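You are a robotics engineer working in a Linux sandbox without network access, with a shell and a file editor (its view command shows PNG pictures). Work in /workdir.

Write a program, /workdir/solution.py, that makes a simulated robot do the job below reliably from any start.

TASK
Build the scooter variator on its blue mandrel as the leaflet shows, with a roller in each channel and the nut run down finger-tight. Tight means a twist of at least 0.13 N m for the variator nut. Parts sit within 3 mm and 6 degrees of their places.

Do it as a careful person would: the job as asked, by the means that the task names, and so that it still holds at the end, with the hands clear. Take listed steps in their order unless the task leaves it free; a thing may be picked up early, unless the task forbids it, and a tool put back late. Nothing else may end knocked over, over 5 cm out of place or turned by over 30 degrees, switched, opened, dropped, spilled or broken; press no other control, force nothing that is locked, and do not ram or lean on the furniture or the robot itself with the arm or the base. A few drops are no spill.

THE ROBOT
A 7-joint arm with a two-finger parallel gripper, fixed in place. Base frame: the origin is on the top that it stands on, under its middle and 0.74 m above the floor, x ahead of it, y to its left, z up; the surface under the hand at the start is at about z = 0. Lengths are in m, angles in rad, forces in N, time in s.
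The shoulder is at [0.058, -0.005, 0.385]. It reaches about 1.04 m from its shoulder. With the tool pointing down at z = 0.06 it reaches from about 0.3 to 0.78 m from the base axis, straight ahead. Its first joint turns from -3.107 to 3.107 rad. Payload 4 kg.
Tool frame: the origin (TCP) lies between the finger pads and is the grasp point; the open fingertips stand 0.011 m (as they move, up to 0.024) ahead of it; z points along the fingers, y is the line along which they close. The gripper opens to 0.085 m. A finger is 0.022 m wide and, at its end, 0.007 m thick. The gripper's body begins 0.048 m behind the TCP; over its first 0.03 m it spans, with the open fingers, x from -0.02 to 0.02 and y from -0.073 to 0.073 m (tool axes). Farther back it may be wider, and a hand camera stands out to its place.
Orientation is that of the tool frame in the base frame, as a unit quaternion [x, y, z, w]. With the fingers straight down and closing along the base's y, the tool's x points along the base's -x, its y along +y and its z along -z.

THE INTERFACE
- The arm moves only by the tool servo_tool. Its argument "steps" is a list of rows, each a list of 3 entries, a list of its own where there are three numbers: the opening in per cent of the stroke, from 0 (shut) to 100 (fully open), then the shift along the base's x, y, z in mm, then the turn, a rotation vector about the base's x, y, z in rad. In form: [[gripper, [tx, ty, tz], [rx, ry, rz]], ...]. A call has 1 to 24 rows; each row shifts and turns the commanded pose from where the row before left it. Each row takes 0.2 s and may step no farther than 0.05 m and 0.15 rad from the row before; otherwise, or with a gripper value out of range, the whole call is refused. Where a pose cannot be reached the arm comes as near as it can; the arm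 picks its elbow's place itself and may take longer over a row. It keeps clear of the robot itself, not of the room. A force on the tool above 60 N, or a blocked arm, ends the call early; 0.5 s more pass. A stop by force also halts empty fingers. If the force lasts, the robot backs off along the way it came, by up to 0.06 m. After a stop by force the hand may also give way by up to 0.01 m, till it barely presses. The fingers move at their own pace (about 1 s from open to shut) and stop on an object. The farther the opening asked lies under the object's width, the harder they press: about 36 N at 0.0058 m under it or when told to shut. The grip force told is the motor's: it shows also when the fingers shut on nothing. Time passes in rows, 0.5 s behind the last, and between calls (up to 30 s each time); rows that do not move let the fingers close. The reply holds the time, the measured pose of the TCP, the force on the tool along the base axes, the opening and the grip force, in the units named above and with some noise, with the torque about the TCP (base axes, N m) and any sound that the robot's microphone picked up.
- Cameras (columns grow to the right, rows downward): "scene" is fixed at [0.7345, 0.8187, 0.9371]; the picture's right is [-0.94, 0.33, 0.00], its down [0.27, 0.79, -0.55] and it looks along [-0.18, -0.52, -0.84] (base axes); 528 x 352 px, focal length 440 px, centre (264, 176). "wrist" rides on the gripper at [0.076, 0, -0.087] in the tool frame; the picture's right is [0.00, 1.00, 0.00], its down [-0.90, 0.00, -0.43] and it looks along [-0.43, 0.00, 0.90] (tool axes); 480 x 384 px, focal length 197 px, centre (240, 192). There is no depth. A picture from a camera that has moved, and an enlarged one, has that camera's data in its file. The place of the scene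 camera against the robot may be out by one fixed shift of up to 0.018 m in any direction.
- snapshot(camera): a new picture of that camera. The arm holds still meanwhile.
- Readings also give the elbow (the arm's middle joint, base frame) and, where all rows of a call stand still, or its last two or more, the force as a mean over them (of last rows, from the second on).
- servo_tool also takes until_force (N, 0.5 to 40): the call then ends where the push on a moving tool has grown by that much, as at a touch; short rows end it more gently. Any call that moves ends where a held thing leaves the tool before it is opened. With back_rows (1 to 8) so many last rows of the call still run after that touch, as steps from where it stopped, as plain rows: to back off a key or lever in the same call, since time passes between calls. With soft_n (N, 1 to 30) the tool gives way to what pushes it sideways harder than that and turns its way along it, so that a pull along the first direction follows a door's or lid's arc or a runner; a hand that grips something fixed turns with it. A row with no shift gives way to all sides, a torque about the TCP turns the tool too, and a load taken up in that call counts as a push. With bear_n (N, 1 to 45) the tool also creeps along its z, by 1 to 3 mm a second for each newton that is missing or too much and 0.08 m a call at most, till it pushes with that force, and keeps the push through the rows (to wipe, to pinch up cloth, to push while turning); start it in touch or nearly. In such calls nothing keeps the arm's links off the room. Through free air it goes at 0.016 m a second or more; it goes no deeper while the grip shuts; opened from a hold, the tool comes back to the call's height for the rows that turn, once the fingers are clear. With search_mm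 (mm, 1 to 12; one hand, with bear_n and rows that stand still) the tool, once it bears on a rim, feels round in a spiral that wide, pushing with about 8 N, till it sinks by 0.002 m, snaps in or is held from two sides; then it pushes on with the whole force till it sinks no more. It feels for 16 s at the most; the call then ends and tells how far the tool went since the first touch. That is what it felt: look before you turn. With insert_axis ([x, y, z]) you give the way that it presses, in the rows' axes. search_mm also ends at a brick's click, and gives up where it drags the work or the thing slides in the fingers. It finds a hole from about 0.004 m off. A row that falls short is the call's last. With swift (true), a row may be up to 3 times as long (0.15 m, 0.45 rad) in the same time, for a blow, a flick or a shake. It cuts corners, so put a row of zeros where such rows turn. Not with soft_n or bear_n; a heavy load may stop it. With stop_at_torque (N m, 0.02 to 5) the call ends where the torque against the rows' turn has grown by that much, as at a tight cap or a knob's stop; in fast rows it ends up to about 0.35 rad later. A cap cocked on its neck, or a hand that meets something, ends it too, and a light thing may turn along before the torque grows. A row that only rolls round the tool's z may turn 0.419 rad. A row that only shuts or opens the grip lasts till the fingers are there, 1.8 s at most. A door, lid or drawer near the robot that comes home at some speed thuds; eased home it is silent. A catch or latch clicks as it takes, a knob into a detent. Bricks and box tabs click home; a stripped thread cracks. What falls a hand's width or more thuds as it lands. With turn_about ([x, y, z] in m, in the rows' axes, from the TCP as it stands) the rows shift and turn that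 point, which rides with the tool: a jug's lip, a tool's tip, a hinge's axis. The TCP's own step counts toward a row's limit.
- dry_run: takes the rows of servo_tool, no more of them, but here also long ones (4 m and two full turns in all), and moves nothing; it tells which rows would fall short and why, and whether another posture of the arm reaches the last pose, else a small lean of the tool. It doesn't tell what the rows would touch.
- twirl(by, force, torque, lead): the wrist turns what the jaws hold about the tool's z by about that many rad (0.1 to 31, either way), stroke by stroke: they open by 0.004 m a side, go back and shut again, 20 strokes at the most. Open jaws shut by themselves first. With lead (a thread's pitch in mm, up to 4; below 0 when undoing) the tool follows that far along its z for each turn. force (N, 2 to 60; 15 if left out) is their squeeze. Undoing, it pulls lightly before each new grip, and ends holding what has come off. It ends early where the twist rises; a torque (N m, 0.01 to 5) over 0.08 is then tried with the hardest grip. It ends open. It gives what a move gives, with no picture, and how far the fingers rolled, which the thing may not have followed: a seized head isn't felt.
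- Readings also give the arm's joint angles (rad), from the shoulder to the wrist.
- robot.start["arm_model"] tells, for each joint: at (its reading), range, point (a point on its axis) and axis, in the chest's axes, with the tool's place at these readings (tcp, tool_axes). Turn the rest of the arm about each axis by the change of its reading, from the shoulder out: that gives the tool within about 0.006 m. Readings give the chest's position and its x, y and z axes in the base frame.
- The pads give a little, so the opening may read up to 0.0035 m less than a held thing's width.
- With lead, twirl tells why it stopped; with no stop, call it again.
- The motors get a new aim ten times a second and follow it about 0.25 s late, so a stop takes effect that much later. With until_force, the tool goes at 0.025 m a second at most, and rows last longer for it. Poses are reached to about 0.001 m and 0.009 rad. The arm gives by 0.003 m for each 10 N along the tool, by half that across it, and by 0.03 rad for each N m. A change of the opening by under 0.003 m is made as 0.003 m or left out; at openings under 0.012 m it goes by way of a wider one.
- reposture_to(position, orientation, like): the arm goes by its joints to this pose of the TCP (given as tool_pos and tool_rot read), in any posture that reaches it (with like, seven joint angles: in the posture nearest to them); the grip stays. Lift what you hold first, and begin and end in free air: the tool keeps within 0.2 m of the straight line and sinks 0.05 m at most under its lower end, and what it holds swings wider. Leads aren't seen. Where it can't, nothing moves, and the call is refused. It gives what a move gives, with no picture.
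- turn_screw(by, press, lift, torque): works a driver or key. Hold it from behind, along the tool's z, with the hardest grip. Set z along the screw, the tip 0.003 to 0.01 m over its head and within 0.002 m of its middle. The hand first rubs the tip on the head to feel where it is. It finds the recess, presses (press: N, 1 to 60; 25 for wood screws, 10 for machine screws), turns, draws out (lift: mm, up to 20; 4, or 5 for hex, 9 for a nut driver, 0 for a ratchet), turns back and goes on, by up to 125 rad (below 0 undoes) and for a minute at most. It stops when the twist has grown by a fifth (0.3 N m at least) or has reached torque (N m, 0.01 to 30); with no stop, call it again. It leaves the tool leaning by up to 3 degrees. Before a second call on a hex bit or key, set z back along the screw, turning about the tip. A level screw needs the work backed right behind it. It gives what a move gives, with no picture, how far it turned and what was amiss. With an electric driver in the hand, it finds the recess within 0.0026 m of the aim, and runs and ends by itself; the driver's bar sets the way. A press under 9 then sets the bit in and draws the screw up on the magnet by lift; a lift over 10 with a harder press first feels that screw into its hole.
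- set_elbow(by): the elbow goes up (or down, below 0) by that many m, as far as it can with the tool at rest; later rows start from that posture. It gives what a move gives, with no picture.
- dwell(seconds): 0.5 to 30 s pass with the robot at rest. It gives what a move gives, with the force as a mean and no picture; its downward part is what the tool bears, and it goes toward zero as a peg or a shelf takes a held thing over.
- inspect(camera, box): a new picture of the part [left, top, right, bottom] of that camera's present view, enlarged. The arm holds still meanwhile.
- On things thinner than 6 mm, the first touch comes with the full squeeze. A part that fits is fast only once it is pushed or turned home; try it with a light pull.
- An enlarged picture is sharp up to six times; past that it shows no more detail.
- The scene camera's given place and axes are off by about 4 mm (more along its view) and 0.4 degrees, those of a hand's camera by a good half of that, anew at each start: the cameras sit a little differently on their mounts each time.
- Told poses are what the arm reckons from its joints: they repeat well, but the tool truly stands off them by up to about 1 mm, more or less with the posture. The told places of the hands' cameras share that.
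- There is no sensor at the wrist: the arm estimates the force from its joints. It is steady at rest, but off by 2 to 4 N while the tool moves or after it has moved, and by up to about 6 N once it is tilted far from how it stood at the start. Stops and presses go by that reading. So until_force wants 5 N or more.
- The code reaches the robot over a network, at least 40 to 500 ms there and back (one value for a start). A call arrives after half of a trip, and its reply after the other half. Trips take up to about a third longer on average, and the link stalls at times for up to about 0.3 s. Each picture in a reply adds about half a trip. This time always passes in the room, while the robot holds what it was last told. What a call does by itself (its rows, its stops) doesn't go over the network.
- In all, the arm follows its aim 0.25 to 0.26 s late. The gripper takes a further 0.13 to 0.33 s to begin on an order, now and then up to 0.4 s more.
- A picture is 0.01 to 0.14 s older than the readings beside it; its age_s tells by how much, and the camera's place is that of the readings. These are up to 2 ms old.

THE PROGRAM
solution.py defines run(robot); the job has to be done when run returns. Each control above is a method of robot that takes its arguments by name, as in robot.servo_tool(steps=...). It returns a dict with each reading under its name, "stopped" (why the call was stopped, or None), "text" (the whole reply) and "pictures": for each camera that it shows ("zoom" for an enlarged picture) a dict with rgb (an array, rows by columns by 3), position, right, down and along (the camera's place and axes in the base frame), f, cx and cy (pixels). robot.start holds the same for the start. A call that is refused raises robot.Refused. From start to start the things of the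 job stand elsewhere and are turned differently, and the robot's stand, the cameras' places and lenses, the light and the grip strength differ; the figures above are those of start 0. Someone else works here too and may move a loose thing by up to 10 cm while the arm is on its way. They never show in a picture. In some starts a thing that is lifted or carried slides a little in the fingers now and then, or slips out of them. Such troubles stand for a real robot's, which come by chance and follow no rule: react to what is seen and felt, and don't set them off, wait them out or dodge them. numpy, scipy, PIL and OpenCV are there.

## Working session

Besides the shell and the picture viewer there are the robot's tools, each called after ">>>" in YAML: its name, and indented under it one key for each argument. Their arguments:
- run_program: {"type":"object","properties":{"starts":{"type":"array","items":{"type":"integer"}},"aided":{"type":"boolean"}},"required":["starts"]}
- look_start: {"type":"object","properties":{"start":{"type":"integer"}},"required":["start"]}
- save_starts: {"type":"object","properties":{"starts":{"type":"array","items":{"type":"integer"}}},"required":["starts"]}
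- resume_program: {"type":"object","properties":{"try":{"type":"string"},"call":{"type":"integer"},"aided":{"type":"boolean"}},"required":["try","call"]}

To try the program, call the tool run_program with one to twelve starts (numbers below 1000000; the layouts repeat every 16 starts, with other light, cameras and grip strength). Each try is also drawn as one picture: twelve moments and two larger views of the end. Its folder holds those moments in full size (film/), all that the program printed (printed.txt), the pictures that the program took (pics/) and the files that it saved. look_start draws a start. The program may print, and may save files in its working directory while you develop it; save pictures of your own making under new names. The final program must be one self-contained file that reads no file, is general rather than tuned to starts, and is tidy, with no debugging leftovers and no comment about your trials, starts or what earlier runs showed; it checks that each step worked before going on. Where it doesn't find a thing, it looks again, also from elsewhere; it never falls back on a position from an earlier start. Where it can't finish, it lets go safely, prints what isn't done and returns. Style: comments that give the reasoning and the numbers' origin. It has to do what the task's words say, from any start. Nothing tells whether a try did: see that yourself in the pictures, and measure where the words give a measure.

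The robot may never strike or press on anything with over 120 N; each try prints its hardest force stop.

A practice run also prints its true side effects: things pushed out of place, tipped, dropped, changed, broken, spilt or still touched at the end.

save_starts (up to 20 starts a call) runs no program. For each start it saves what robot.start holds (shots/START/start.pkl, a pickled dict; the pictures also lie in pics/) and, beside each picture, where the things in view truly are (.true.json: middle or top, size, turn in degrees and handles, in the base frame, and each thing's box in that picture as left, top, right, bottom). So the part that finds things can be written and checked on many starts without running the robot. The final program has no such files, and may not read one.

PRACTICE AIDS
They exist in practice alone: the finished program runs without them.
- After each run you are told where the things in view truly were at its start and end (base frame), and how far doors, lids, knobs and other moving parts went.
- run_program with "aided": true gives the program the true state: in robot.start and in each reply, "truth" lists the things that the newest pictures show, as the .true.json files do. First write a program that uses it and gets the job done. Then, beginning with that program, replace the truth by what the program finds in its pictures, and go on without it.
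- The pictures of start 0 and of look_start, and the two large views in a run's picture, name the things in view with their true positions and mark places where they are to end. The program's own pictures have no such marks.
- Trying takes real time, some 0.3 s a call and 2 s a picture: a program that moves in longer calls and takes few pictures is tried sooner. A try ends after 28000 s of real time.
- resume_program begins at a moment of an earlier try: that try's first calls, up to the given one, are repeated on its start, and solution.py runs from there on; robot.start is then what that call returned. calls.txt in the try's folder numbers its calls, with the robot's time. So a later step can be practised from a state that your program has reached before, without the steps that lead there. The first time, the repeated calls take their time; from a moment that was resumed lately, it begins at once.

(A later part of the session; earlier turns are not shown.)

View /workdir/pics/a.png

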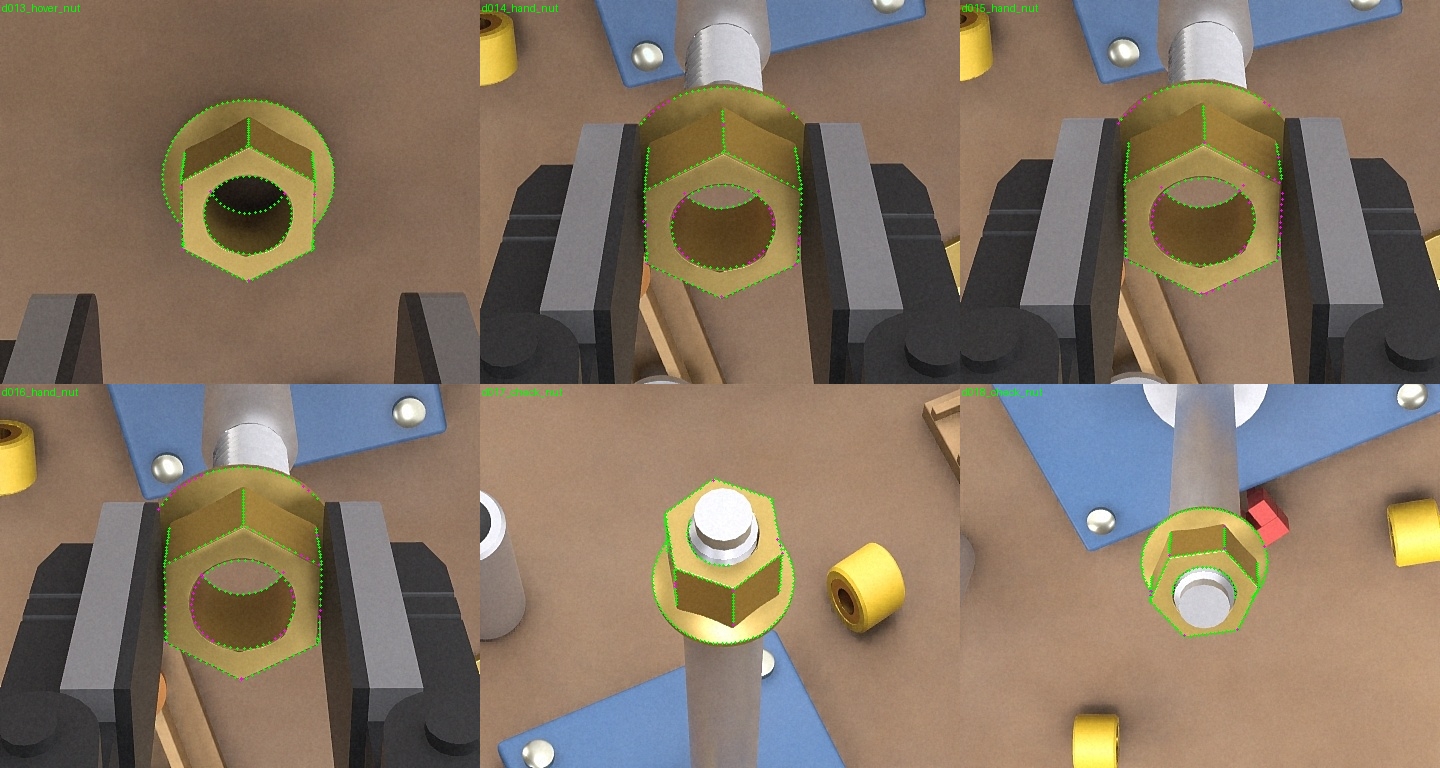

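```bash
cd /workdir && wc -l src/*.py && cat build.sh && cat src/10_head.py src/20_arm.py
```

```text
  112 src/10_head.py
  182 src/20_arm.py
  203 src/30_parts.py
  302 src/40_vision.py
  209 src/50_bench.py
  107 src/60_grips.py
  315 src/70_job.py
  317 src/80_job.py
 1747 total
#!/bin/sh
# ./build.sh        -> development build (with logs)
# ./build.sh final  -> the tidy final program
cd /workdir
if [ "$1" = final ]; then cat src/*.py | grep -v '# dbg$' > solution.py
else cat src/*.py dev/hooks.py $1 > solution.py; fi
python -m py_compile solution.py && wc -l solution.py
"""Builds the scooter variator on its mandrel, in the order of the leaflet.

The hand camera maps the bench and is calibrated on the mandrel. Each part is then found by
fitting its edges in close-ups, gripped, measured again in the fingers, lowered under a force
guard and checked in its place. A part that was moved, slid or fell is looked for and taken again.

Lengths are in m and angles in rad; part drawings are in mm. A part's frame has its origin in
the middle of its underside. The sizes were measured in enlarged pictures from several sides.
"""
import itertools
from contextlib import suppress
from functools import cache, cached_property

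import cv2
import numpy as np
from scipy import ndimage
from scipy.optimize import least_squares
from scipy.spatial.transform import Rotation

MM = 1e-3
DEG = np.pi / 180
UP = np.array([0.0, 0.0, 1.0])


class Setback(Exception):
    """A step did not work out; the part is looked for and the step is tried again."""


class GiveUp(Exception):
    """The job can't be finished."""


# ---------------------------------------------------------------------------------------------
# Geometry
# ---------------------------------------------------------------------------------------------

def wrap(angle, period=2 * np.pi):
    return (angle + period / 2) % period - period / 2


def heading(angle):
    return np.array([np.cos(angle), np.sin(angle), 0.0])


def bearing(vector):
    return float(np.arctan2(vector[1], vector[0]))


def unit(vectors):
    return vectors / np.maximum(np.linalg.norm(vectors, axis=-1, keepdims=True), 1e-12)


def turn(rotvec):
    return Rotation.from_rotvec(rotvec).as_matrix()


def flat_distance(a, b):
    return float(np.hypot(a[0] - b[0], a[1] - b[1]))


class Pose:
    """A rigid placement: position p and rotation R."""

    def __init__(self, p, R=np.eye(3)):
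        self.p, self.R = np.array(p, float), np.array(R, float)

    def __matmul__(self, other):
        return Pose(self.p + self.R @ other.p, self.R @ other.R)

    def inverse(self):
        return Pose(-self.R.T @ self.p, self.R.T)

    def apply(self, points):
        return np.asarray(points) @ self.R.T + self.p

    def local(self, points):
        return (np.asarray(points) - self.p) @ self.R

    def shifted(self, shift):
        return Pose(self.p + shift, self.R)

    def turned(self, rotvec, about):
        R = turn(rotvec)
        return Pose(about + R @ (self.p - about), R @ self.R)

    @property
    def yaw(self):
        return bearing(self.R[:, 0])

    @property
    def lean(self):
        """The angle between the frame's z and the vertical."""
        return float(np.arccos(np.clip(self.R[2, 2], -1, 1)))


def upright(p, yaw=0.0):
    return Pose(p, turn(yaw * UP))


def tool_axes(yaw, tilt=0.0):
    """Fingers down and closing level, the camera's side toward yaw. Tilt swings the fingertips
    toward that side, which brings the camera over them."""
    side = heading(yaw)
    return np.column_stack([side * np.cos(tilt) + UP * np.sin(tilt), np.cross(side, UP),
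                            side * np.sin(tilt) - UP * np.cos(tilt)])


def tool_angles(R):
    """The yaw and tilt that tool_axes takes."""
    side = np.cross(UP, R[:, 1])
    return bearing(side), float(np.arctan2(R[:, 2] @ side, -R[2, 2]))


# ---------------------------------------------------------------------------------------------
# The hand and the arm
# ---------------------------------------------------------------------------------------------

STROKE = 0.085
CAMERA_AT = np.array([0.076, 0.0, -0.087])   # tool frame, from the data sheet
CAMERA_DIP = np.arctan2(0.43, 0.90)          # at this tilt the camera looks straight down
PAD_HALF_WIDTH = 0.011
PALM_Z = -0.048


def tip_z(width):
    """How far the fingertips stand ahead of the TCP; felt by touching the bench."""
    return float(np.interp(width, [0, 0.025, 0.04, 0.051, 0.07, STROKE],
                           [0.0243, 0.0243, 0.0229, 0.021, 0.0165, 0.0112]))


def hand_boxes(width):
    """The hand as boxes (low corner, high corner) in the tool frame, from side views of it."""
    w, t = width / 2 / MM, tip_z(width) / MM
    elbow = np.interp(width, [0, STROKE], [60, 74])
    finger = [((-11, w, t - 38), (11, w + 7, t)),                  # pad
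              ((-11, w + 5, t - 42), (11, w + 14, t - 9)),         # its holder
              ((-19.5, max(w - 3, 5), t - 58), (19.5, w + 24, t - 42)),
              ((-19.5, 9, -50), (19.5, (w + 24 + elbow) / 2, t - 58))]
    boxes = finger + [((lo[0], -hi[1], lo[2]), (hi[0], -lo[1], hi[2])) for lo, hi in finger]
    boxes += [((-20, -elbow, -100), (20, elbow, PALM_Z / MM)),     # palm and linkage
              ((-39, -42, -145), (39, 42, -78)),                   # motor housing
              ((-54, -20, -129), (-30, 20, -88)),                  # box opposite the camera
              ((38, -20, -126), (104, 20, -90)),                   # camera and bracket
              ((0, -48, -182), (89, 48, -148)),                    # the wrist's own sensor head
              ((-46, -46, -330), (46, 46, -140))]                  # wrist
    return np.array(boxes, float) * MM


def hand_points(width):
    """Points on the hand's skin for clearance checks, closest together on the fingers."""
    return skin(round(width, 3))


@cache
def skin(width):
    points = []
    for lo, hi in hand_boxes(width):
        spacing = 0.004 if hi[2] > -0.005 else 0.009 if hi[2] > -0.06 else 0.015
        axes = [np.linspace(a, b, int(np.ceil((b - a) / spacing)) + 1) for a, b in zip(lo, hi)]
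        grid = np.stack(np.meshgrid(*axes), -1).reshape(-1, 3)
        points.append(grid[(np.isclose(grid, lo) | np.isclose(grid, hi)).any(1)])
    return np.vstack(points)


class Arm:
    """Moves the tool and keeps the newest readings."""

    def __init__(self, robot):
        self.robot, self.reading = robot, robot.start
        self.opening = 100.0
        self.model, chest = robot.start["arm_model"], robot.start["chest position"]
        self.pivots, self.limits = np.add(self.model["point"], chest), np.array(self.model["range"])
        self.first_tool = Pose(np.add(self.model["tcp"], chest),
                               np.transpose(self.model["tool_axes"]))
        self.shoulder = np.array([*self.pivots[0, :2], self.pivots[1, 2]])
        self.upper_arm, self.forearm, self.hand_length = np.linalg.norm(
            np.diff([*self.pivots[1::2], self.first_tool.p], axis=0), axis=1)

    def call(self, control, **arguments):
        reply = getattr(self.robot, control)(**arguments)
        if "tool_pos" in reply:
            self.reading = reply
        return reply

    @property
    def tool(self):
        return Pose(self.reading["tool_pos"],
                    Rotation.from_quat(self.reading["tool_rot"]).as_matrix())

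    @property
    def joints(self):
        return np.array(self.reading["joint angles"])

    @property
    def width(self):
        return self.reading["width"]

    def polar(self, point):
        """Distance and bearing from the first joint's axis."""
        return flat_distance(point, self.shoulder), bearing(np.asarray(point) - self.shoulder)

    def at_polar(self, radius, azimuth, z):
        return np.array([*(self.shoulder + radius * heading(azimuth))[:2], z])

    def posture(self, tool):
        """Joint angles with the elbow up, or None where the pose is too near a joint's end."""
        wrist = tool.p - self.hand_length * tool.R[:, 2]
        radius, azimuth = self.polar(wrist)
        height, a, b = wrist[2] - self.shoulder[2], self.upper_arm, self.forearm
        cosine = (radius ** 2 + height ** 2 - a * a - b * b) / (2 * a * b)
        # The elbow keeps 0.3 rad from straight and 0.1 rad from its stop.
        if not np.cos(self.limits[3, 1] - 0.1) < cosine < np.cos(0.3):
            return None
        elbow = np.arccos(cosine)
        lift = np.arctan2(radius, height) - np.arctan2(b * np.sin(elbow), a + b * cosine)
        forearm = turn(azimuth * UP) @ turn([0, lift + elbow, 0])
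        R = forearm.T @ tool.R
        roll = wrap(np.arctan2(R[1, 2], R[0, 2]), np.pi)
        R = turn(-roll * UP) @ R
        bend = np.arctan2(R[0, 2], R[2, 2])
        R = turn([0, -bend, 0]) @ R
        spin = wrap(np.pi - bearing(R[:, 0]))
        joints = np.array([azimuth, lift, 0.0, elbow, -roll, bend, spin])
        return joints if (np.abs(joints) < self.limits[:, 1] - 0.1).all() else None

    def overhead(self, pose, height):
        """The pose raised to that height and drawn in as far as the reach demands, or None."""
        inward = -heading(self.polar(pose.p)[1])
        raised = (pose.shifted(UP * max(height - pose.p[2], 0) + inward * 0.01 * k) for k in range(9))
        return next((pose for pose in raised if self.posture(pose) is not None), None)

    def way_to(self, joints):
        """The poses that the tool passes while the joints turn evenly to these angles."""
        change = joints - self.joints
        count = int(np.abs(change / [0.05, 0.05, 0.05, 0.05, 0.12, 0.12, 0.12]).max()) + 1
        way = []
        for turns in self.joints - self.model["at"] + np.outer(np.arange(1, count + 1), change / count):
            way.append(self.first_tool)
            for angle, axis, pivot in list(zip(turns, self.model["axis"], self.pivots))[::-1]:
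                way[-1] = way[-1].turned(np.multiply(axis, angle), pivot)
        return way

    def rows(self, poses):
        return [[self.opening, ((pose.p - last.p) / MM).tolist(),
                 Rotation.from_matrix(pose.R @ last.R.T).as_rotvec().tolist()]
                for last, pose in zip([self.tool, *poses], poses)]

    def reaches(self, tool):
        """Asks the robot, which also knows its own stand."""
        verdict = self.call("dry_run", steps=self.rows([tool])).get("would fall short")
        return not verdict or "another posture" in verdict

    def move(self, *goals, step=0.03, **options):
        """Goes straight from goal to goal. Returns why it stopped early, or None."""
        poses = []
        for start, goal in zip([self.tool, *goals], goals):
            shift, rotvec = goal.p - start.p, Rotation.from_matrix(goal.R @ start.R.T).as_rotvec()
            count = int(max(np.linalg.norm(shift) / step, np.linalg.norm(rotvec) / 0.14)) + 1
            poses += [Pose(start.p + shift * k / count, turn(rotvec * k / count) @ start.R)
                      for k in range(1, count + 1)]
        rows = self.rows(poses)
        for first in range(0, len(rows), 24):
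            stopped = self.call("servo_tool", steps=rows[first:first + 24], **options)["stopped"]
            if stopped:
                return stopped
        return None

    def swing(self, tool):
        """Goes to the pose by the joints, which also puts the elbow back on top: rows let it
        stray. Returns why it stopped early, or None."""
        joints = self.posture(tool)
        try:
            return self.call("reposture_to", position=tool.p.tolist(), like=joints.tolist(),
                             orientation=Rotation.from_matrix(tool.R).as_quat().tolist())["stopped"]
        except self.robot.Refused:
            log('  REFUSED', self.joints, joints)  # dbg
            if abs(self.joints[4]) > np.pi / 2:
                self.unwind()
            return self.move(*self.way_to(joints), step=0.045)

    def unwind(self):
        """Rows that pass near the wrist's singular pose can leave the wrist turned over. High
        over the bench, the forearm's roll is taken out with the wrist half bent."""
        azimuth = self.polar(self.tool.p)[1]
        home = Pose(self.at_polar(0.42, azimuth, 0.4), tool_axes(azimuth))
        self.move(Pose(home.p, self.tool.R @ turn(UP * self.joints[6] / 2)))
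        self.call("set_elbow", by=0.4)
        joints = self.posture(home)
        self.move(*self.way_to(np.r_[joints[:5], 0.6 * np.sign(self.joints[5]), 0]), step=0.045)
        self.move(*self.way_to(joints), step=0.045)

    def set_width(self, width):
        self.opening = float(np.clip(100 * width / STROKE, 0, 100))
        self.call("servo_tool", steps=[[self.opening, [0, 0, 0], [0, 0, 0]]])
```

```bash
cd /workdir && cat src/30_parts.py src/40_vision.py
```

```text
# ---------------------------------------------------------------------------------------------
# Drawings of the parts (mm)
# ---------------------------------------------------------------------------------------------

def circle(radius, z, centre=(0, 0)):
    angles = np.linspace(0, 2 * np.pi, 97)
    return np.column_stack([centre[0] + radius * np.cos(angles),
                            centre[1] + radius * np.sin(angles), np.full(97, z)])


def loop(corners, z):
    return np.array([(x, y, z) for x, y in [*corners, corners[0]]], float)


def around(lines, count):
    """The lines, repeated so many times round the z axis."""
    return [np.asarray(line, float) @ turn(UP * 2 * np.pi * k / count).T
            for k in range(count) for line in lines]


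def box_corners(low, high):
    return np.array(list(itertools.product(*zip(low, high))))


def uprights(corners, low, high):
    return [[(x, y, low), (x, y, high)] for x, y in corners]


class Part:
    """A part's edges, to fit to pictures, and its solids, to tell what hides them.

    rings: (inner radius, outer radius below, outer radius above, z below, z above)
    boxes: (low corner, high corner, yaw)
    walls: (radius, z below, z above) of cylinders, whose outline depends on the view
    period: the turn after which the part looks the same; 0 if it is round
    """

    def __init__(self, name, radius, height, edges, rings=(), boxes=(), walls=(), period=0.0):
        self.name, self.period = name, period
        self.radius, self.height = radius * MM, height * MM
        self.middle = UP * self.height / 2
        self.rings, self.walls = np.array(rings, float) * MM, np.array(walls, float) * MM
        self.boxes = [(np.array(lo) * MM, np.array(hi) * MM, turn(UP * yaw))
                      for lo, hi, yaw in boxes]
        self.spacing = 0.5 + radius / 40
        samples = [self.sample(np.asarray(line, float)) for line in edges]
        self.points, self.tangents = (np.vstack(column) for column in zip(*samples))
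        self.corners = np.vstack(
            [circle(r, z) for _, below, above, low, high in self.rings
             for r, z in ((below, low), (above, high))]
            + [box_corners(low, high) @ R.T for low, high, R in self.boxes])

    def sample(self, line):
        steps = np.diff(line, axis=0)
        along = np.r_[0, np.cumsum(np.linalg.norm(steps, axis=1))]
        count = max(int(along[-1] / self.spacing), 1)
        at = (np.arange(count) + 0.5) * along[-1] / count
        points = np.column_stack([np.interp(at, along, line[:, k]) for k in range(3)])
        return points * MM, unit(steps[np.searchsorted(along, at) - 1])

    def outline(self, eye):
        """All edge points and tangents, with the walls' outlines as seen from eye."""
        pieces = [(self.points, self.tangents)]
        for radius, low, high in self.walls:
            distance = np.hypot(eye[0], eye[1])
            if distance > 1.5 * radius:
                for side in (-1, 1):
                    foot = radius * heading(bearing(eye) + side * np.arccos(radius / distance))
                    pieces.append(self.sample(np.array([foot + low * UP, foot + high * UP]) / MM))
        return (np.vstack(column) for column in zip(*pieces))

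    def distance(self, points):
        """About how far the points lie outside the part; below 0 inside it."""
        nearest = np.full(points.shape[:-1], np.inf)
        radius, z = np.hypot(points[..., 0], points[..., 1]), points[..., 2]
        for inner, below, above, low, high in self.rings:
            gap = np.maximum(radius - np.interp(z, [low, high], [below, above]),
                             np.maximum(low - z, z - high))
            nearest = np.minimum(nearest, np.maximum(gap, inner - radius) if inner else gap)
        for low, high, R in self.boxes:
            local = points @ R
            nearest = np.minimum(nearest, np.maximum(low - local, local - high).max(-1))
        return nearest

    def stance(self, R):
        """The part lying on the bench in that attitude, its middle over the origin."""
        middle = R @ self.middle
        return Pose([-middle[0], -middle[1], -(self.corners @ R[2]).min()], R)


def cylinder(radius, height):
    """A plain stand-in for something that the hand has to keep clear of (sizes in m)."""
    r, h = radius / MM, height / MM
    return Part("obstacle", r, h, [[(0, 0, 0), (0, 0, h)]], [(0, r, r, -h, h)])


def ring_part(name, bore, radius, height, chamfer=0.0):
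    edges = [circle(r, z) for r in (bore, radius - chamfer) for z in (0, height)]
    if chamfer:
        edges += [circle(radius, chamfer), circle(radius, height - chamfer)]
    rings = [(bore, radius, radius, chamfer, height - chamfer),
             (bore, radius - chamfer, radius - chamfer, 0, height)]
    return Part(name, radius, height, edges, rings, walls=[(radius, chamfer, height - chamfer)])


def make_mandrel():
    plate = [(-61.3, -44.3), (61.3, -44.3), (61.3, 44.3), (-61.3, 44.3)]
    screws = [circle(4.3, 11.3, (x, y)) for x in (-52.3, 52.3) for y in (-35.1, 35.1)]
    edges = [loop(plate, 9), circle(18.1, 24), circle(17.8, 8.8), circle(5.2, 147), *screws]
    rings = [(0, 17.8, 18.1, 8, 24), (0, 7.9, 7.9, 23, 122.5), (0, 7.9, 6, 122.5, 126),
             (0, 6, 6, 126, 144), (0, 5.2, 5.2, 143, 147)]
    return Part("mandrel", 30, 147, edges, rings, [((-61.3, -44.3, 0), (61.3, 44.3, 8.8), 0)],
                [(7.9, 30, 122)], np.pi)


def make_dog():
    def tooth(z):
        return [r * heading(angle * DEG) + z * UP for r, angle in
                ((20.4, -15), (20.4, -10.7), (22.7, -6.7), (22.7, 6.7), (20.4, 10.7), (20.4, 15))]

    edges = [circle(8.4, 10), circle(8.4, 0), *around([tooth(10), tooth(0)], 12)]
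    teeth = [((20, -2.7, 0), (22.5, 2.7, 10), k * 30 * DEG) for k in range(12)]
    return Part("starter dog", 22.7, 10, edges, [(8.4, 20.4, 20.4, 0, 10)], teeth, period=30 * DEG)


def make_finned_face():
    edges = [circle(58.2, 10), circle(15.1, 31), circle(8.2, 31), circle(15.1, 21)]
    rings = [(8.2, 58.2, 58.2, 0, 10), (8.2, 58.2, 15.1, 10, 21), (8.2, 15.1, 15.1, 20, 31)]
    return Part("finned drive face", 58.2, 31, edges, rings)


def make_sliding_face():
    """The three posts stand at yaw 0, 120 and 240 degrees, the six channels at 30, 90 and on."""
    post = [(47.1, -2.55), (57.7, -2.55), (57.7, 2.55), (47.1, 2.55)]
    crown = [(48.35, -1.28), (57.7, -1.28), (57.7, 1.28), (48.35, 1.28)]
    ribs = [[(y, 19, 22), (y, 54, 22)] for y in (-10.32, -8.94, 8.94, 10.32)]
    edges = [circle(58.2, 26), circle(55.05, 26), *(circle(r, 32) for r in (12.2, 14, 18.1)),
             *around(ribs, 6), *around([*uprights(post, 26.5, 39), loop(crown, 42.1)], 3)]
    rings = [(12.2, 18.1, 18.1, 0, 32), (55.05, 58.2, 58.2, 10, 26), (12.2, 18, 58, 0, 10)]
    boxes = [((47.1, -2.55, 10), (57.7, 2.55, 40.5), k * 120 * DEG) for k in range(3)]
    boxes += [((17, y - 0.69, 10), (55, y + 0.69, 22), (30 + 60 * k) * DEG)
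              for k in range(6) for y in (-9.63, 9.63)]
    return Part("sliding face", 58.2, 42, edges, rings, boxes, period=120 * DEG)


def make_ramp_plate():
    """The three notches lie at yaw 0, 120 and 240 degrees."""
    rim = [54.2 * heading(angle * DEG) + 2.83 * UP for angle in np.linspace(6.8, 113.2, 40)]
    notch = [(x, y, 2.83) for x, y in ((53.8, -6.42), (41.8, -6.42), (41.8, 6.42), (53.8, 6.42))]
    edges = [circle(15.1, 17), circle(8.2, 17), circle(15.1, 7.1), *around([rim, notch], 3)]
    rings = [(8.2, 41.8, 41.8, 0, 2.8), (8.2, 38.15, 20, 2.8, 7), (8.2, 15.1, 15.1, 6, 17)]
    rim_solid = [((40, -14, 0), (52, 14, 2.8), (angle + k * 120) * DEG)
                 for k in range(3) for angle in (26, 48, 72, 94)]
    return Part("ramp plate", 54.2, 17, edges, rings, rim_solid, period=120 * DEG)


def make_guide():
    """The slot for the post opens toward +x. The head overhangs the foot on three sides."""
    slot = [(6.95, -2.95), (-0.45, -2.95), (-0.45, 2.95), (6.95, 2.95)]
    head = [(6.95, 9), (-7, 9), (-7, -9), (6.95, -9)]
    foot = [(6.95, 6.05), (-5, 6.05), (-5, -6.05), (6.95, -6.05)]
    sole = [(6.95, 5), (-3.9, 5), (-3.9, -5), (6.95, -5)]
    edges = [loop(head + slot, 16), loop(sole + slot, 0), loop([foot[0], *head, foot[3]], 7)[:-1],
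             *uprights(head, 7, 16), *uprights(foot, 2.7, 7), *uprights(slot, 0, 16)]
    boxes = [box for back, side, low, high in ((-7, 9, 7, 16), (-4.5, 5.6, 0, 8)) for box in (
        ((back, -side, low), (-0.45, side, high), 0), ((back, 2.95, low), (6.95, side, high), 0),
        ((back, -side, low), (6.95, -2.95, high), 0))]
    return Part("slide guide", 11.4, 16, edges, boxes=boxes, period=2 * np.pi)


def make_roller():
    edges = [circle(r, z) for r, end in ((10, 0.8), (9.2, 0), (6.5, 0)) for z in (end, 15 - end)]
    return Part("roller", 10, 15, edges, [(4, 10, 10, 0.8, 14.2), (4, 9.2, 9.2, 0, 15)],
                walls=[(10, 0.8, 14.2)])


def make_nut():
    """19 mm across its flats, which face yaw 0, 60 and on."""
    corners = [11 * heading((30 + 60 * k) * DEG)[:2] for k in range(6)]
    edges = [loop(corners, 13), circle(6.3, 13), circle(6.3, 0), circle(13.1, 1),
             *uprights(corners, 3, 13)]
    flats = [((6.3, -5.5, 0), (9.5, 5.5, 13), k * 60 * DEG) for k in range(6)]
    return Part("nut", 13.1, 13, edges, [(6.3, 13.1, 13.1, 0, 1), (6.3, 13.1, 9.5, 1, 3),
                                         (6.3, 9.5, 9.5, 0, 13)], flats, period=60 * DEG)


def make_rest():
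    """The two rails that shim and washer lie on, for 30 mm to either side along x."""
    edges = [[(-30, y, 14), (30, y, 14)] for y in (-9.5, -6, 6, 9.5)]
    edges += [[(-30, y, 4), (30, y, 4)] for y in (-20, 20)]
    boxes = [((-80, -9.5, 0), (80, 9.5, 13.9), 0), ((-80, -20, 0), (80, 20, 3.9), 0)]
    return Part("rest", 20, 14, edges, boxes=boxes, period=np.pi)


MANDREL, REST = make_mandrel(), make_rest()
DOG, FINNED, SLIDING, RAMP = make_dog(), make_finned_face(), make_sliding_face(), make_ramp_plate()
GUIDE, ROLLER, NUT = make_guide(), make_roller(), make_nut()
SHIM = ring_part("copper shim", 8.25, 15.1, 2)
BOSS = ring_part("drive boss", 8.2, 12, 35, chamfer=0.9)
COLLAR = ring_part("spacer collar", 8.25, 13, 12, chamfer=0.5)
WASHER = ring_part("washer", 6.3, 14.1, 2.5)


# ---------------------------------------------------------------------------------------------
# Pictures, and fitting parts to them
# ---------------------------------------------------------------------------------------------

DIRECTIONS = 12     # edge directions are told apart in steps of 15 degrees


def told_camera(raw):
    axes = np.column_stack([raw["right"], raw["down"], raw["along"]])
    return Pose(raw["position"], Rotation.from_matrix(axes).as_matrix())


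class Picture:
    """A picture of the hand camera, with the hand's pose and opening at that moment."""

    def __init__(self, raw, tool, width, mount):
        self.rgb = raw["rgb"].astype(np.float32)
        self.told = told_camera(raw)
        self.camera = self.told @ mount
        self.f, self.centre = raw["f"], np.array([raw["cx"], raw["cy"]]) - 0.5
        self.size = np.array(self.rgb.shape[1::-1])
        self.tool, self.width = tool, width

    def project(self, points):
        local = self.camera.local(points)
        return self.centre + self.f * local[..., :2] / np.maximum(local[..., 2:], 1e-3)

    def ray(self, pixel):
        return unit(self.camera.R @ np.r_[(np.asarray(pixel) - self.centre) / self.f, 1.0])

    def on_plane(self, pixel, z):
        ray = self.ray(pixel)
        return self.camera.p + ray * (z - self.camera.p[2]) / min(ray[2], -0.05)

    def pixel_size(self, point):
        return self.camera.local(point)[2] / self.f

    def on_grid(self, image, origin, cell, cells, z):
        """An image of this picture's size, laid on a level grid at height z; 0 outside the view."""
        lens = np.array([[self.f, 0, self.centre[0]], [0, self.f, self.centre[1]], [0, 0, 1]])
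        corner = np.array([*origin, z]) - self.camera.p
        H = lens @ self.camera.R.T @ np.column_stack([[cell, 0, 0], [0, cell, 0], corner])
        laid = cv2.warpPerspective(image.astype(np.float32), H, (cells, cells),
                                   flags=cv2.INTER_LINEAR | cv2.WARP_INVERSE_MAP)
        index = np.arange(cells)
        laid[H[2, 0] * index + H[2, 1] * index[:, None] + H[2, 2] < 0.01] = 0    # behind the lens
        return laid

    def silhouette(self, bodies):
        """The pixels covered by these convex bodies, each given by points on it."""
        mask = np.zeros(self.rgb.shape[:2], np.uint8)
        for points in bodies:
            if self.camera.local(points)[:, 2].min() > 0.005:
                cv2.fillConvexPoly(mask, cv2.convexHull(np.round(self.project(points)).astype(np.int32)), 1)
        return mask > 0

    def shows(self, points, border=4):
        """Which points lie in the frame and not behind the hand."""
        points = np.atleast_2d(points)
        pixels = self.project(points)
        seen = ((pixels > border) & (pixels < self.size - 1 - border)).all(-1)
        start = self.tool.local(points)
        way = self.tool.local(self.camera.p) - start
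        way[np.abs(way) < 1e-9] = 1e-9
        for low, high in hand_boxes(self.width)[:9]:
            a, b = (low - 0.0008 - start) / way, (high + 0.0008 - start) / way
            enter, leave = np.minimum(a, b).max(-1), np.maximum(a, b).min(-1)
            seen &= ~((enter < leave) & (leave > 0) & (enter < 1))
        return seen

    @cached_property
    def smooth(self):
        return cv2.GaussianBlur(self.rgb, (0, 0), 1.0)

    @cached_property
    def gradient(self):
        """Per pixel and colour, the change per pixel to the right and downward."""
        return np.dstack([cv2.Sobel(self.smooth, cv2.CV_32F, 1, 0) / 8,
                          cv2.Sobel(self.smooth, cv2.CV_32F, 0, 1) / 8])

    @cached_property
    def noise(self):
        """Most of any picture is flat, so the median gradient is its grain."""
        return max(float(np.median(np.linalg.norm(self.gradient, axis=2))), 0.4)

    @cached_property
    def edge_maps(self):
        """For each direction of the normal, how surely a pixel lies on such an edge (0 to 1)."""
        right, down = self.gradient[..., :3], self.gradient[..., 3:]
        xx, yy, xy = (right * right).sum(2), (down * down).sum(2), (right * down).sum(2)
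        strength, angle = np.sqrt(xx + yy), 0.5 * np.arctan2(2 * xy, xx - yy)
        rows, columns = np.indices(strength.shape, np.float32)
        ridge = np.ones(strength.shape, bool)
        for side in (-1, 1):
            ridge &= strength >= cv2.remap(strength, columns + side * np.cos(angle),
                                           rows + side * np.sin(angle), cv2.INTER_LINEAR)
        sure = ridge * np.clip((strength / self.noise - 2) / 2.5, 0, 1)
        return [(sure * (np.abs(wrap(angle - k * np.pi / DIRECTIONS, np.pi)) < 0.3))
                .astype(np.float32) for k in range(DIRECTIONS)]

    @cached_property
    def chroma(self):
        """log(red / green) and log(blue / green), which light and shade leave alone."""
        log = np.log(cv2.GaussianBlur(self.rgb, (0, 0), 0.8) + 4)
        return log[..., [0, 2]] - log[..., [1]]


def visible_edges(picture, part, pose, others=()):
    """The part's edge points that the picture can show, and their tangents, in the part's frame.
    others are (part, pose) pairs that may stand in the way."""
    eye = pose.local(picture.camera.p)
    points, tangents = part.outline(eye)
    keep = picture.shows(pose.apply(points))
    points, tangents = points[keep], tangents[keep]
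    toward = unit(eye - points)
    keep = np.abs((toward * tangents).sum(1)) < 0.97
    sight = points[:, None] + toward[:, None] * np.geomspace(0.0006, 0.15, 28)[:, None]
    keep &= part.distance(sight).min(1) > -0.0001
    if others:
        sight = pose.apply(points[:, None] + toward[:, None] * np.arange(1, 140, 1.5)[:, None] * MM)
        for other, where in others:
            keep &= other.distance(where.local(sight)).min(1) > 0.0002
    return points[keep], tangents[keep]


def edge_normals(picture, pose, points, tangents):
    pixels = picture.project(pose.apply(points))
    along = unit(picture.project(pose.apply(points + 1e-4 * tangents)) - pixels)
    return pixels, along[:, ::-1] * [-1, 1]


def match_edges(picture, pixels, normals, reach):
    """Along each normal, the offset of the likeliest edge within reach pixels, and its weight."""
    steps = np.arange(-reach - 0.5, reach + 0.6, 0.5)
    at = (pixels[:, None] + steps[:, None] * normals[:, None]).astype(np.float32)
    right, down = (cv2.remap(np.ascontiguousarray(picture.gradient[..., k:k + 3]), at[..., 0],
                             at[..., 1], cv2.INTER_CUBIC) for k in (0, 3))
    nx, ny = normals[:, 0, None, None], normals[:, 1, None, None]
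    across = np.linalg.norm(right * nx + down * ny, axis=2)
    along = np.linalg.norm(down * nx - right * ny, axis=2)[:, 1:-1]
    before, here, after = across[:, :-2], across[:, 1:-1], across[:, 2:]
    sure = np.clip((here / picture.noise - 1.8) / 2.5, 0, 1)
    sure *= (here >= before) & (here >= after) & (along < 0.6 * here)
    best = np.argmax(sure * here ** 0.3 * np.exp(-(steps[1:-1] / reach) ** 2), axis=1)
    index = np.arange(len(best)), best
    bend = np.minimum(before[index] - 2 * here[index] + after[index], -1e-6)
    peak = np.clip(0.5 * (before[index] - after[index]) / bend, -1, 1)
    return steps[1:-1][best] + 0.5 * peak, sure[index]


class Fit:
    """A part's pose with the share of its visible edges that were found, and their worth: the
    length of the edges found less 0.6 of those missed, to weigh rival poses and parts."""

    def __init__(self, part, pose, share=0.0, worth=-np.inf):
        self.part, self.pose, self.share, self.worth = part, pose, share, worth

    @property
    def middle(self):
        return self.pose.apply(self.part.middle)


def refine(pictures, part, pose, spread, others=(), reaches=(6, 4, 3, 2, 2), prior=None):
    """Moves the pose till the part's edges lie on the pictures'. spread says how far it may
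    leave prior (the starting pose if none): along x, y, z and about them."""
    prior = pose if prior is None else prior
    stiffness = 1 / np.array(spread, float)
    edges = [visible_edges(picture, part, pose, others) for picture in pictures]
    views = [(picture, *edge) for picture, edge in zip(pictures, edges) if len(edge[0]) > 10]
    if not views:
        return Fit(part, pose)
    for reach in reaches:
        middle = pose.apply(part.middle)
        rows = [np.diag(stiffness)]
        wanted = [stiffness * np.r_[prior.apply(part.middle) - middle,
                                    Rotation.from_matrix(prior.R @ pose.R.T).as_rotvec()]]
        terms = []
        for picture, points, tangents in views:
            pixels, normals = edge_normals(picture, pose, points, tangents)
            offsets, sure = match_edges(picture, pixels, normals, reach)
            world = pose.apply(points)
            local = picture.camera.local(world)
            slope = np.column_stack([normals, -(normals * local[:, :2]).sum(1) / local[:, 2]])
            slope = slope @ picture.camera.R.T * picture.f / local[:, 2:]
            # Neighbouring edge points err alike, so a picture counts as 60 points of 0.5 pixels.
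            terms.append((np.hstack([slope, np.cross(world - middle, slope)]), offsets,
                          sure * 60 / max(len(sure), 60) / 0.5 ** 2))
        slope, offsets, weights = (np.concatenate(column) for column in zip(*terms))
        step = np.zeros(6)
        for _ in range(4):
            root = np.sqrt(weights / (1 + ((offsets - slope @ step) / (0.3 * reach)) ** 2))
            step = np.linalg.lstsq(np.vstack([*rows, slope * root[:, None]]),
                                   np.concatenate([*wanted, offsets * root]), rcond=None)[0]
        pose = pose.turned(step[3:], middle).shifted(step[:3])
    found = total = 0.0
    for picture, points, tangents in views:
        offsets, sure = match_edges(picture, *edge_normals(picture, pose, points, tangents), 3)
        found += (sure * np.exp(-(offsets / 1.8) ** 4)).sum()
        total += len(sure)
    return Fit(part, pose, found / total, (found - 0.6 * (total - found)) * part.spacing)


def search(picture, part, guesses, reach, others=(), keep=3):
    """Slides each guessed pose over the picture by up to reach (m), level with the bench.
    Returns the few poses whose edges match best."""
    middle = guesses[0].apply(part.middle)
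    size = picture.pixel_size(middle)
    shrink = max(int(round(0.0005 / size)), 1)       # cells of about half a millimetre
    span = int(reach / size / shrink) + 1
    maps = []
    for edges in picture.edge_maps:
        cells = cv2.dilate(edges, np.ones((shrink + 1,) * 2))[::shrink, ::shrink]
        maps.append(np.pad(cv2.GaussianBlur(cells, (0, 0), 0.7), span))
    windows = np.lib.stride_tricks.sliding_window_view(np.array(maps), (2 * span + 1,) * 2, (1, 2))
    results = []
    for guess in guesses:
        points, tangents = visible_edges(picture, part, guess, others)
        if len(points) < 10:
            continue
        pixels, normals = edge_normals(picture, guess, points, tangents)
        bins = np.round(np.arctan2(normals[:, 1], normals[:, 0]) / np.pi * DIRECTIONS).astype(int)
        column, row = np.minimum(np.round(pixels / shrink).astype(int),
                                 np.array(windows.shape[2:0:-1]) - 1).T
        score = windows[bins % DIRECTIONS, row, column].sum(0) - 0.25 * len(points)
        centre = guess.apply(part.middle)
        for _ in range(2):
            v, u = np.unravel_index(np.argmax(score), score.shape)
            pixel = picture.project(centre) + (np.array([u, v]) - span) * shrink
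            results.append((score[v, u], guess.shifted(picture.on_plane(pixel, centre[2]) - centre)))
            score[max(v - 3, 0):v + 4, max(u - 3, 0):u + 4] = -np.inf
    return [pose for _, pose in sorted(results, key=lambda result: -result[0])[:keep]]


def spun(part, pose, period=None):
    """The pose turned about the vertical in steps that move the part's rim by about 1.5 mm."""
    period = part.period if period is None else period
    count = max(int(period * part.radius / 0.0015), 1)
    return [pose.turned(UP * period * k / count, pose.apply(part.middle)) for k in range(count)]


def best_fit(fits):
    return max(fits, key=lambda fit: fit.worth, default=None)


def calibrate(pictures, fits):
    """Finds how the camera truly sits on the hand from views of the mandrel from all round.
    fits are the mandrel's poses in the single pictures. Returns the mount and the mandrel's pose."""
    matches = []
    for picture, fit in zip(pictures, fits):
        points, tangents = visible_edges(picture, MANDREL, fit.pose)
        # The plate's rounded edges shift with the view; screws, shoulder and shaft don't.
        sharp = points[:, 2] > 0.0095
        pixels, normals = edge_normals(picture, fit.pose, points[sharp], tangents[sharp])
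        offsets, sure = match_edges(picture, pixels, normals, 2.5)
        good = sure > 0.5
        matches.append((points[sharp][good], (pixels + offsets[:, None] * normals)[good],
                        normals[good]))

    def unpack(x):
        return Pose(x[:3] * MM, turn(x[3:6] * MM)), upright(x[6:9] * MM, x[9] * MM)

    def residuals(x):
        mount, mandrel = unpack(x)
        errors = [x[:3] / 3, x[3:6] / 4]      # the data sheet's few mm and mrad
        for picture, (points, pixels, normals) in zip(pictures, matches):
            picture.camera = picture.told @ mount
            errors.append(((picture.project(mandrel.apply(points)) - pixels) * normals).sum(1))
        return np.concatenate(errors)

    start = np.r_[np.zeros(6), fits[0].pose.p / MM, fits[0].pose.yaw / MM]
    solution = least_squares(residuals, start, loss="soft_l1").x
    residuals(solution)
    return unpack(solution)



class Eye:
    """The hand camera."""

    def __init__(self, arm):
        self.arm, self.raw = arm, arm.reading["pictures"]["wrist"]
        self.told = arm.tool.inverse() @ told_camera(self.raw)
        self.mount = Pose(np.zeros(3))

    def take(self, box):
        raw = self.arm.call("inspect", camera="wrist", box=box)["pictures"]["zoom"]
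        return Picture(raw, told_camera(raw) @ self.told.inverse(), self.arm.width, self.mount)

    def wide(self):
        """The part of the view that the open fingers leave free."""
        return self.take([105, 0, 375, 216])

    def close(self, point, radius):
        """An enlarged picture of what lies within radius of the point."""
        local = (self.arm.tool @ self.told @ self.mount).local(point)
        centre = np.array([self.raw["cx"], self.raw["cy"]])
        # Boxes keep the frame's 5 : 4; one of 80 x 64 pixels is the sharpest there is.
        half = np.clip(np.ceil(self.raw["f"] * radius / local[2] / 4), 8, 48) * np.array([5, 4])
        pixel = np.round(centre + self.raw["f"] * local[:2] / local[2])
        pixel = np.clip(pixel, half, np.array(self.raw["rgb"].shape[1::-1]) - half)
        return self.take([int(side) for side in (*(pixel - half), *(pixel + half))])
```

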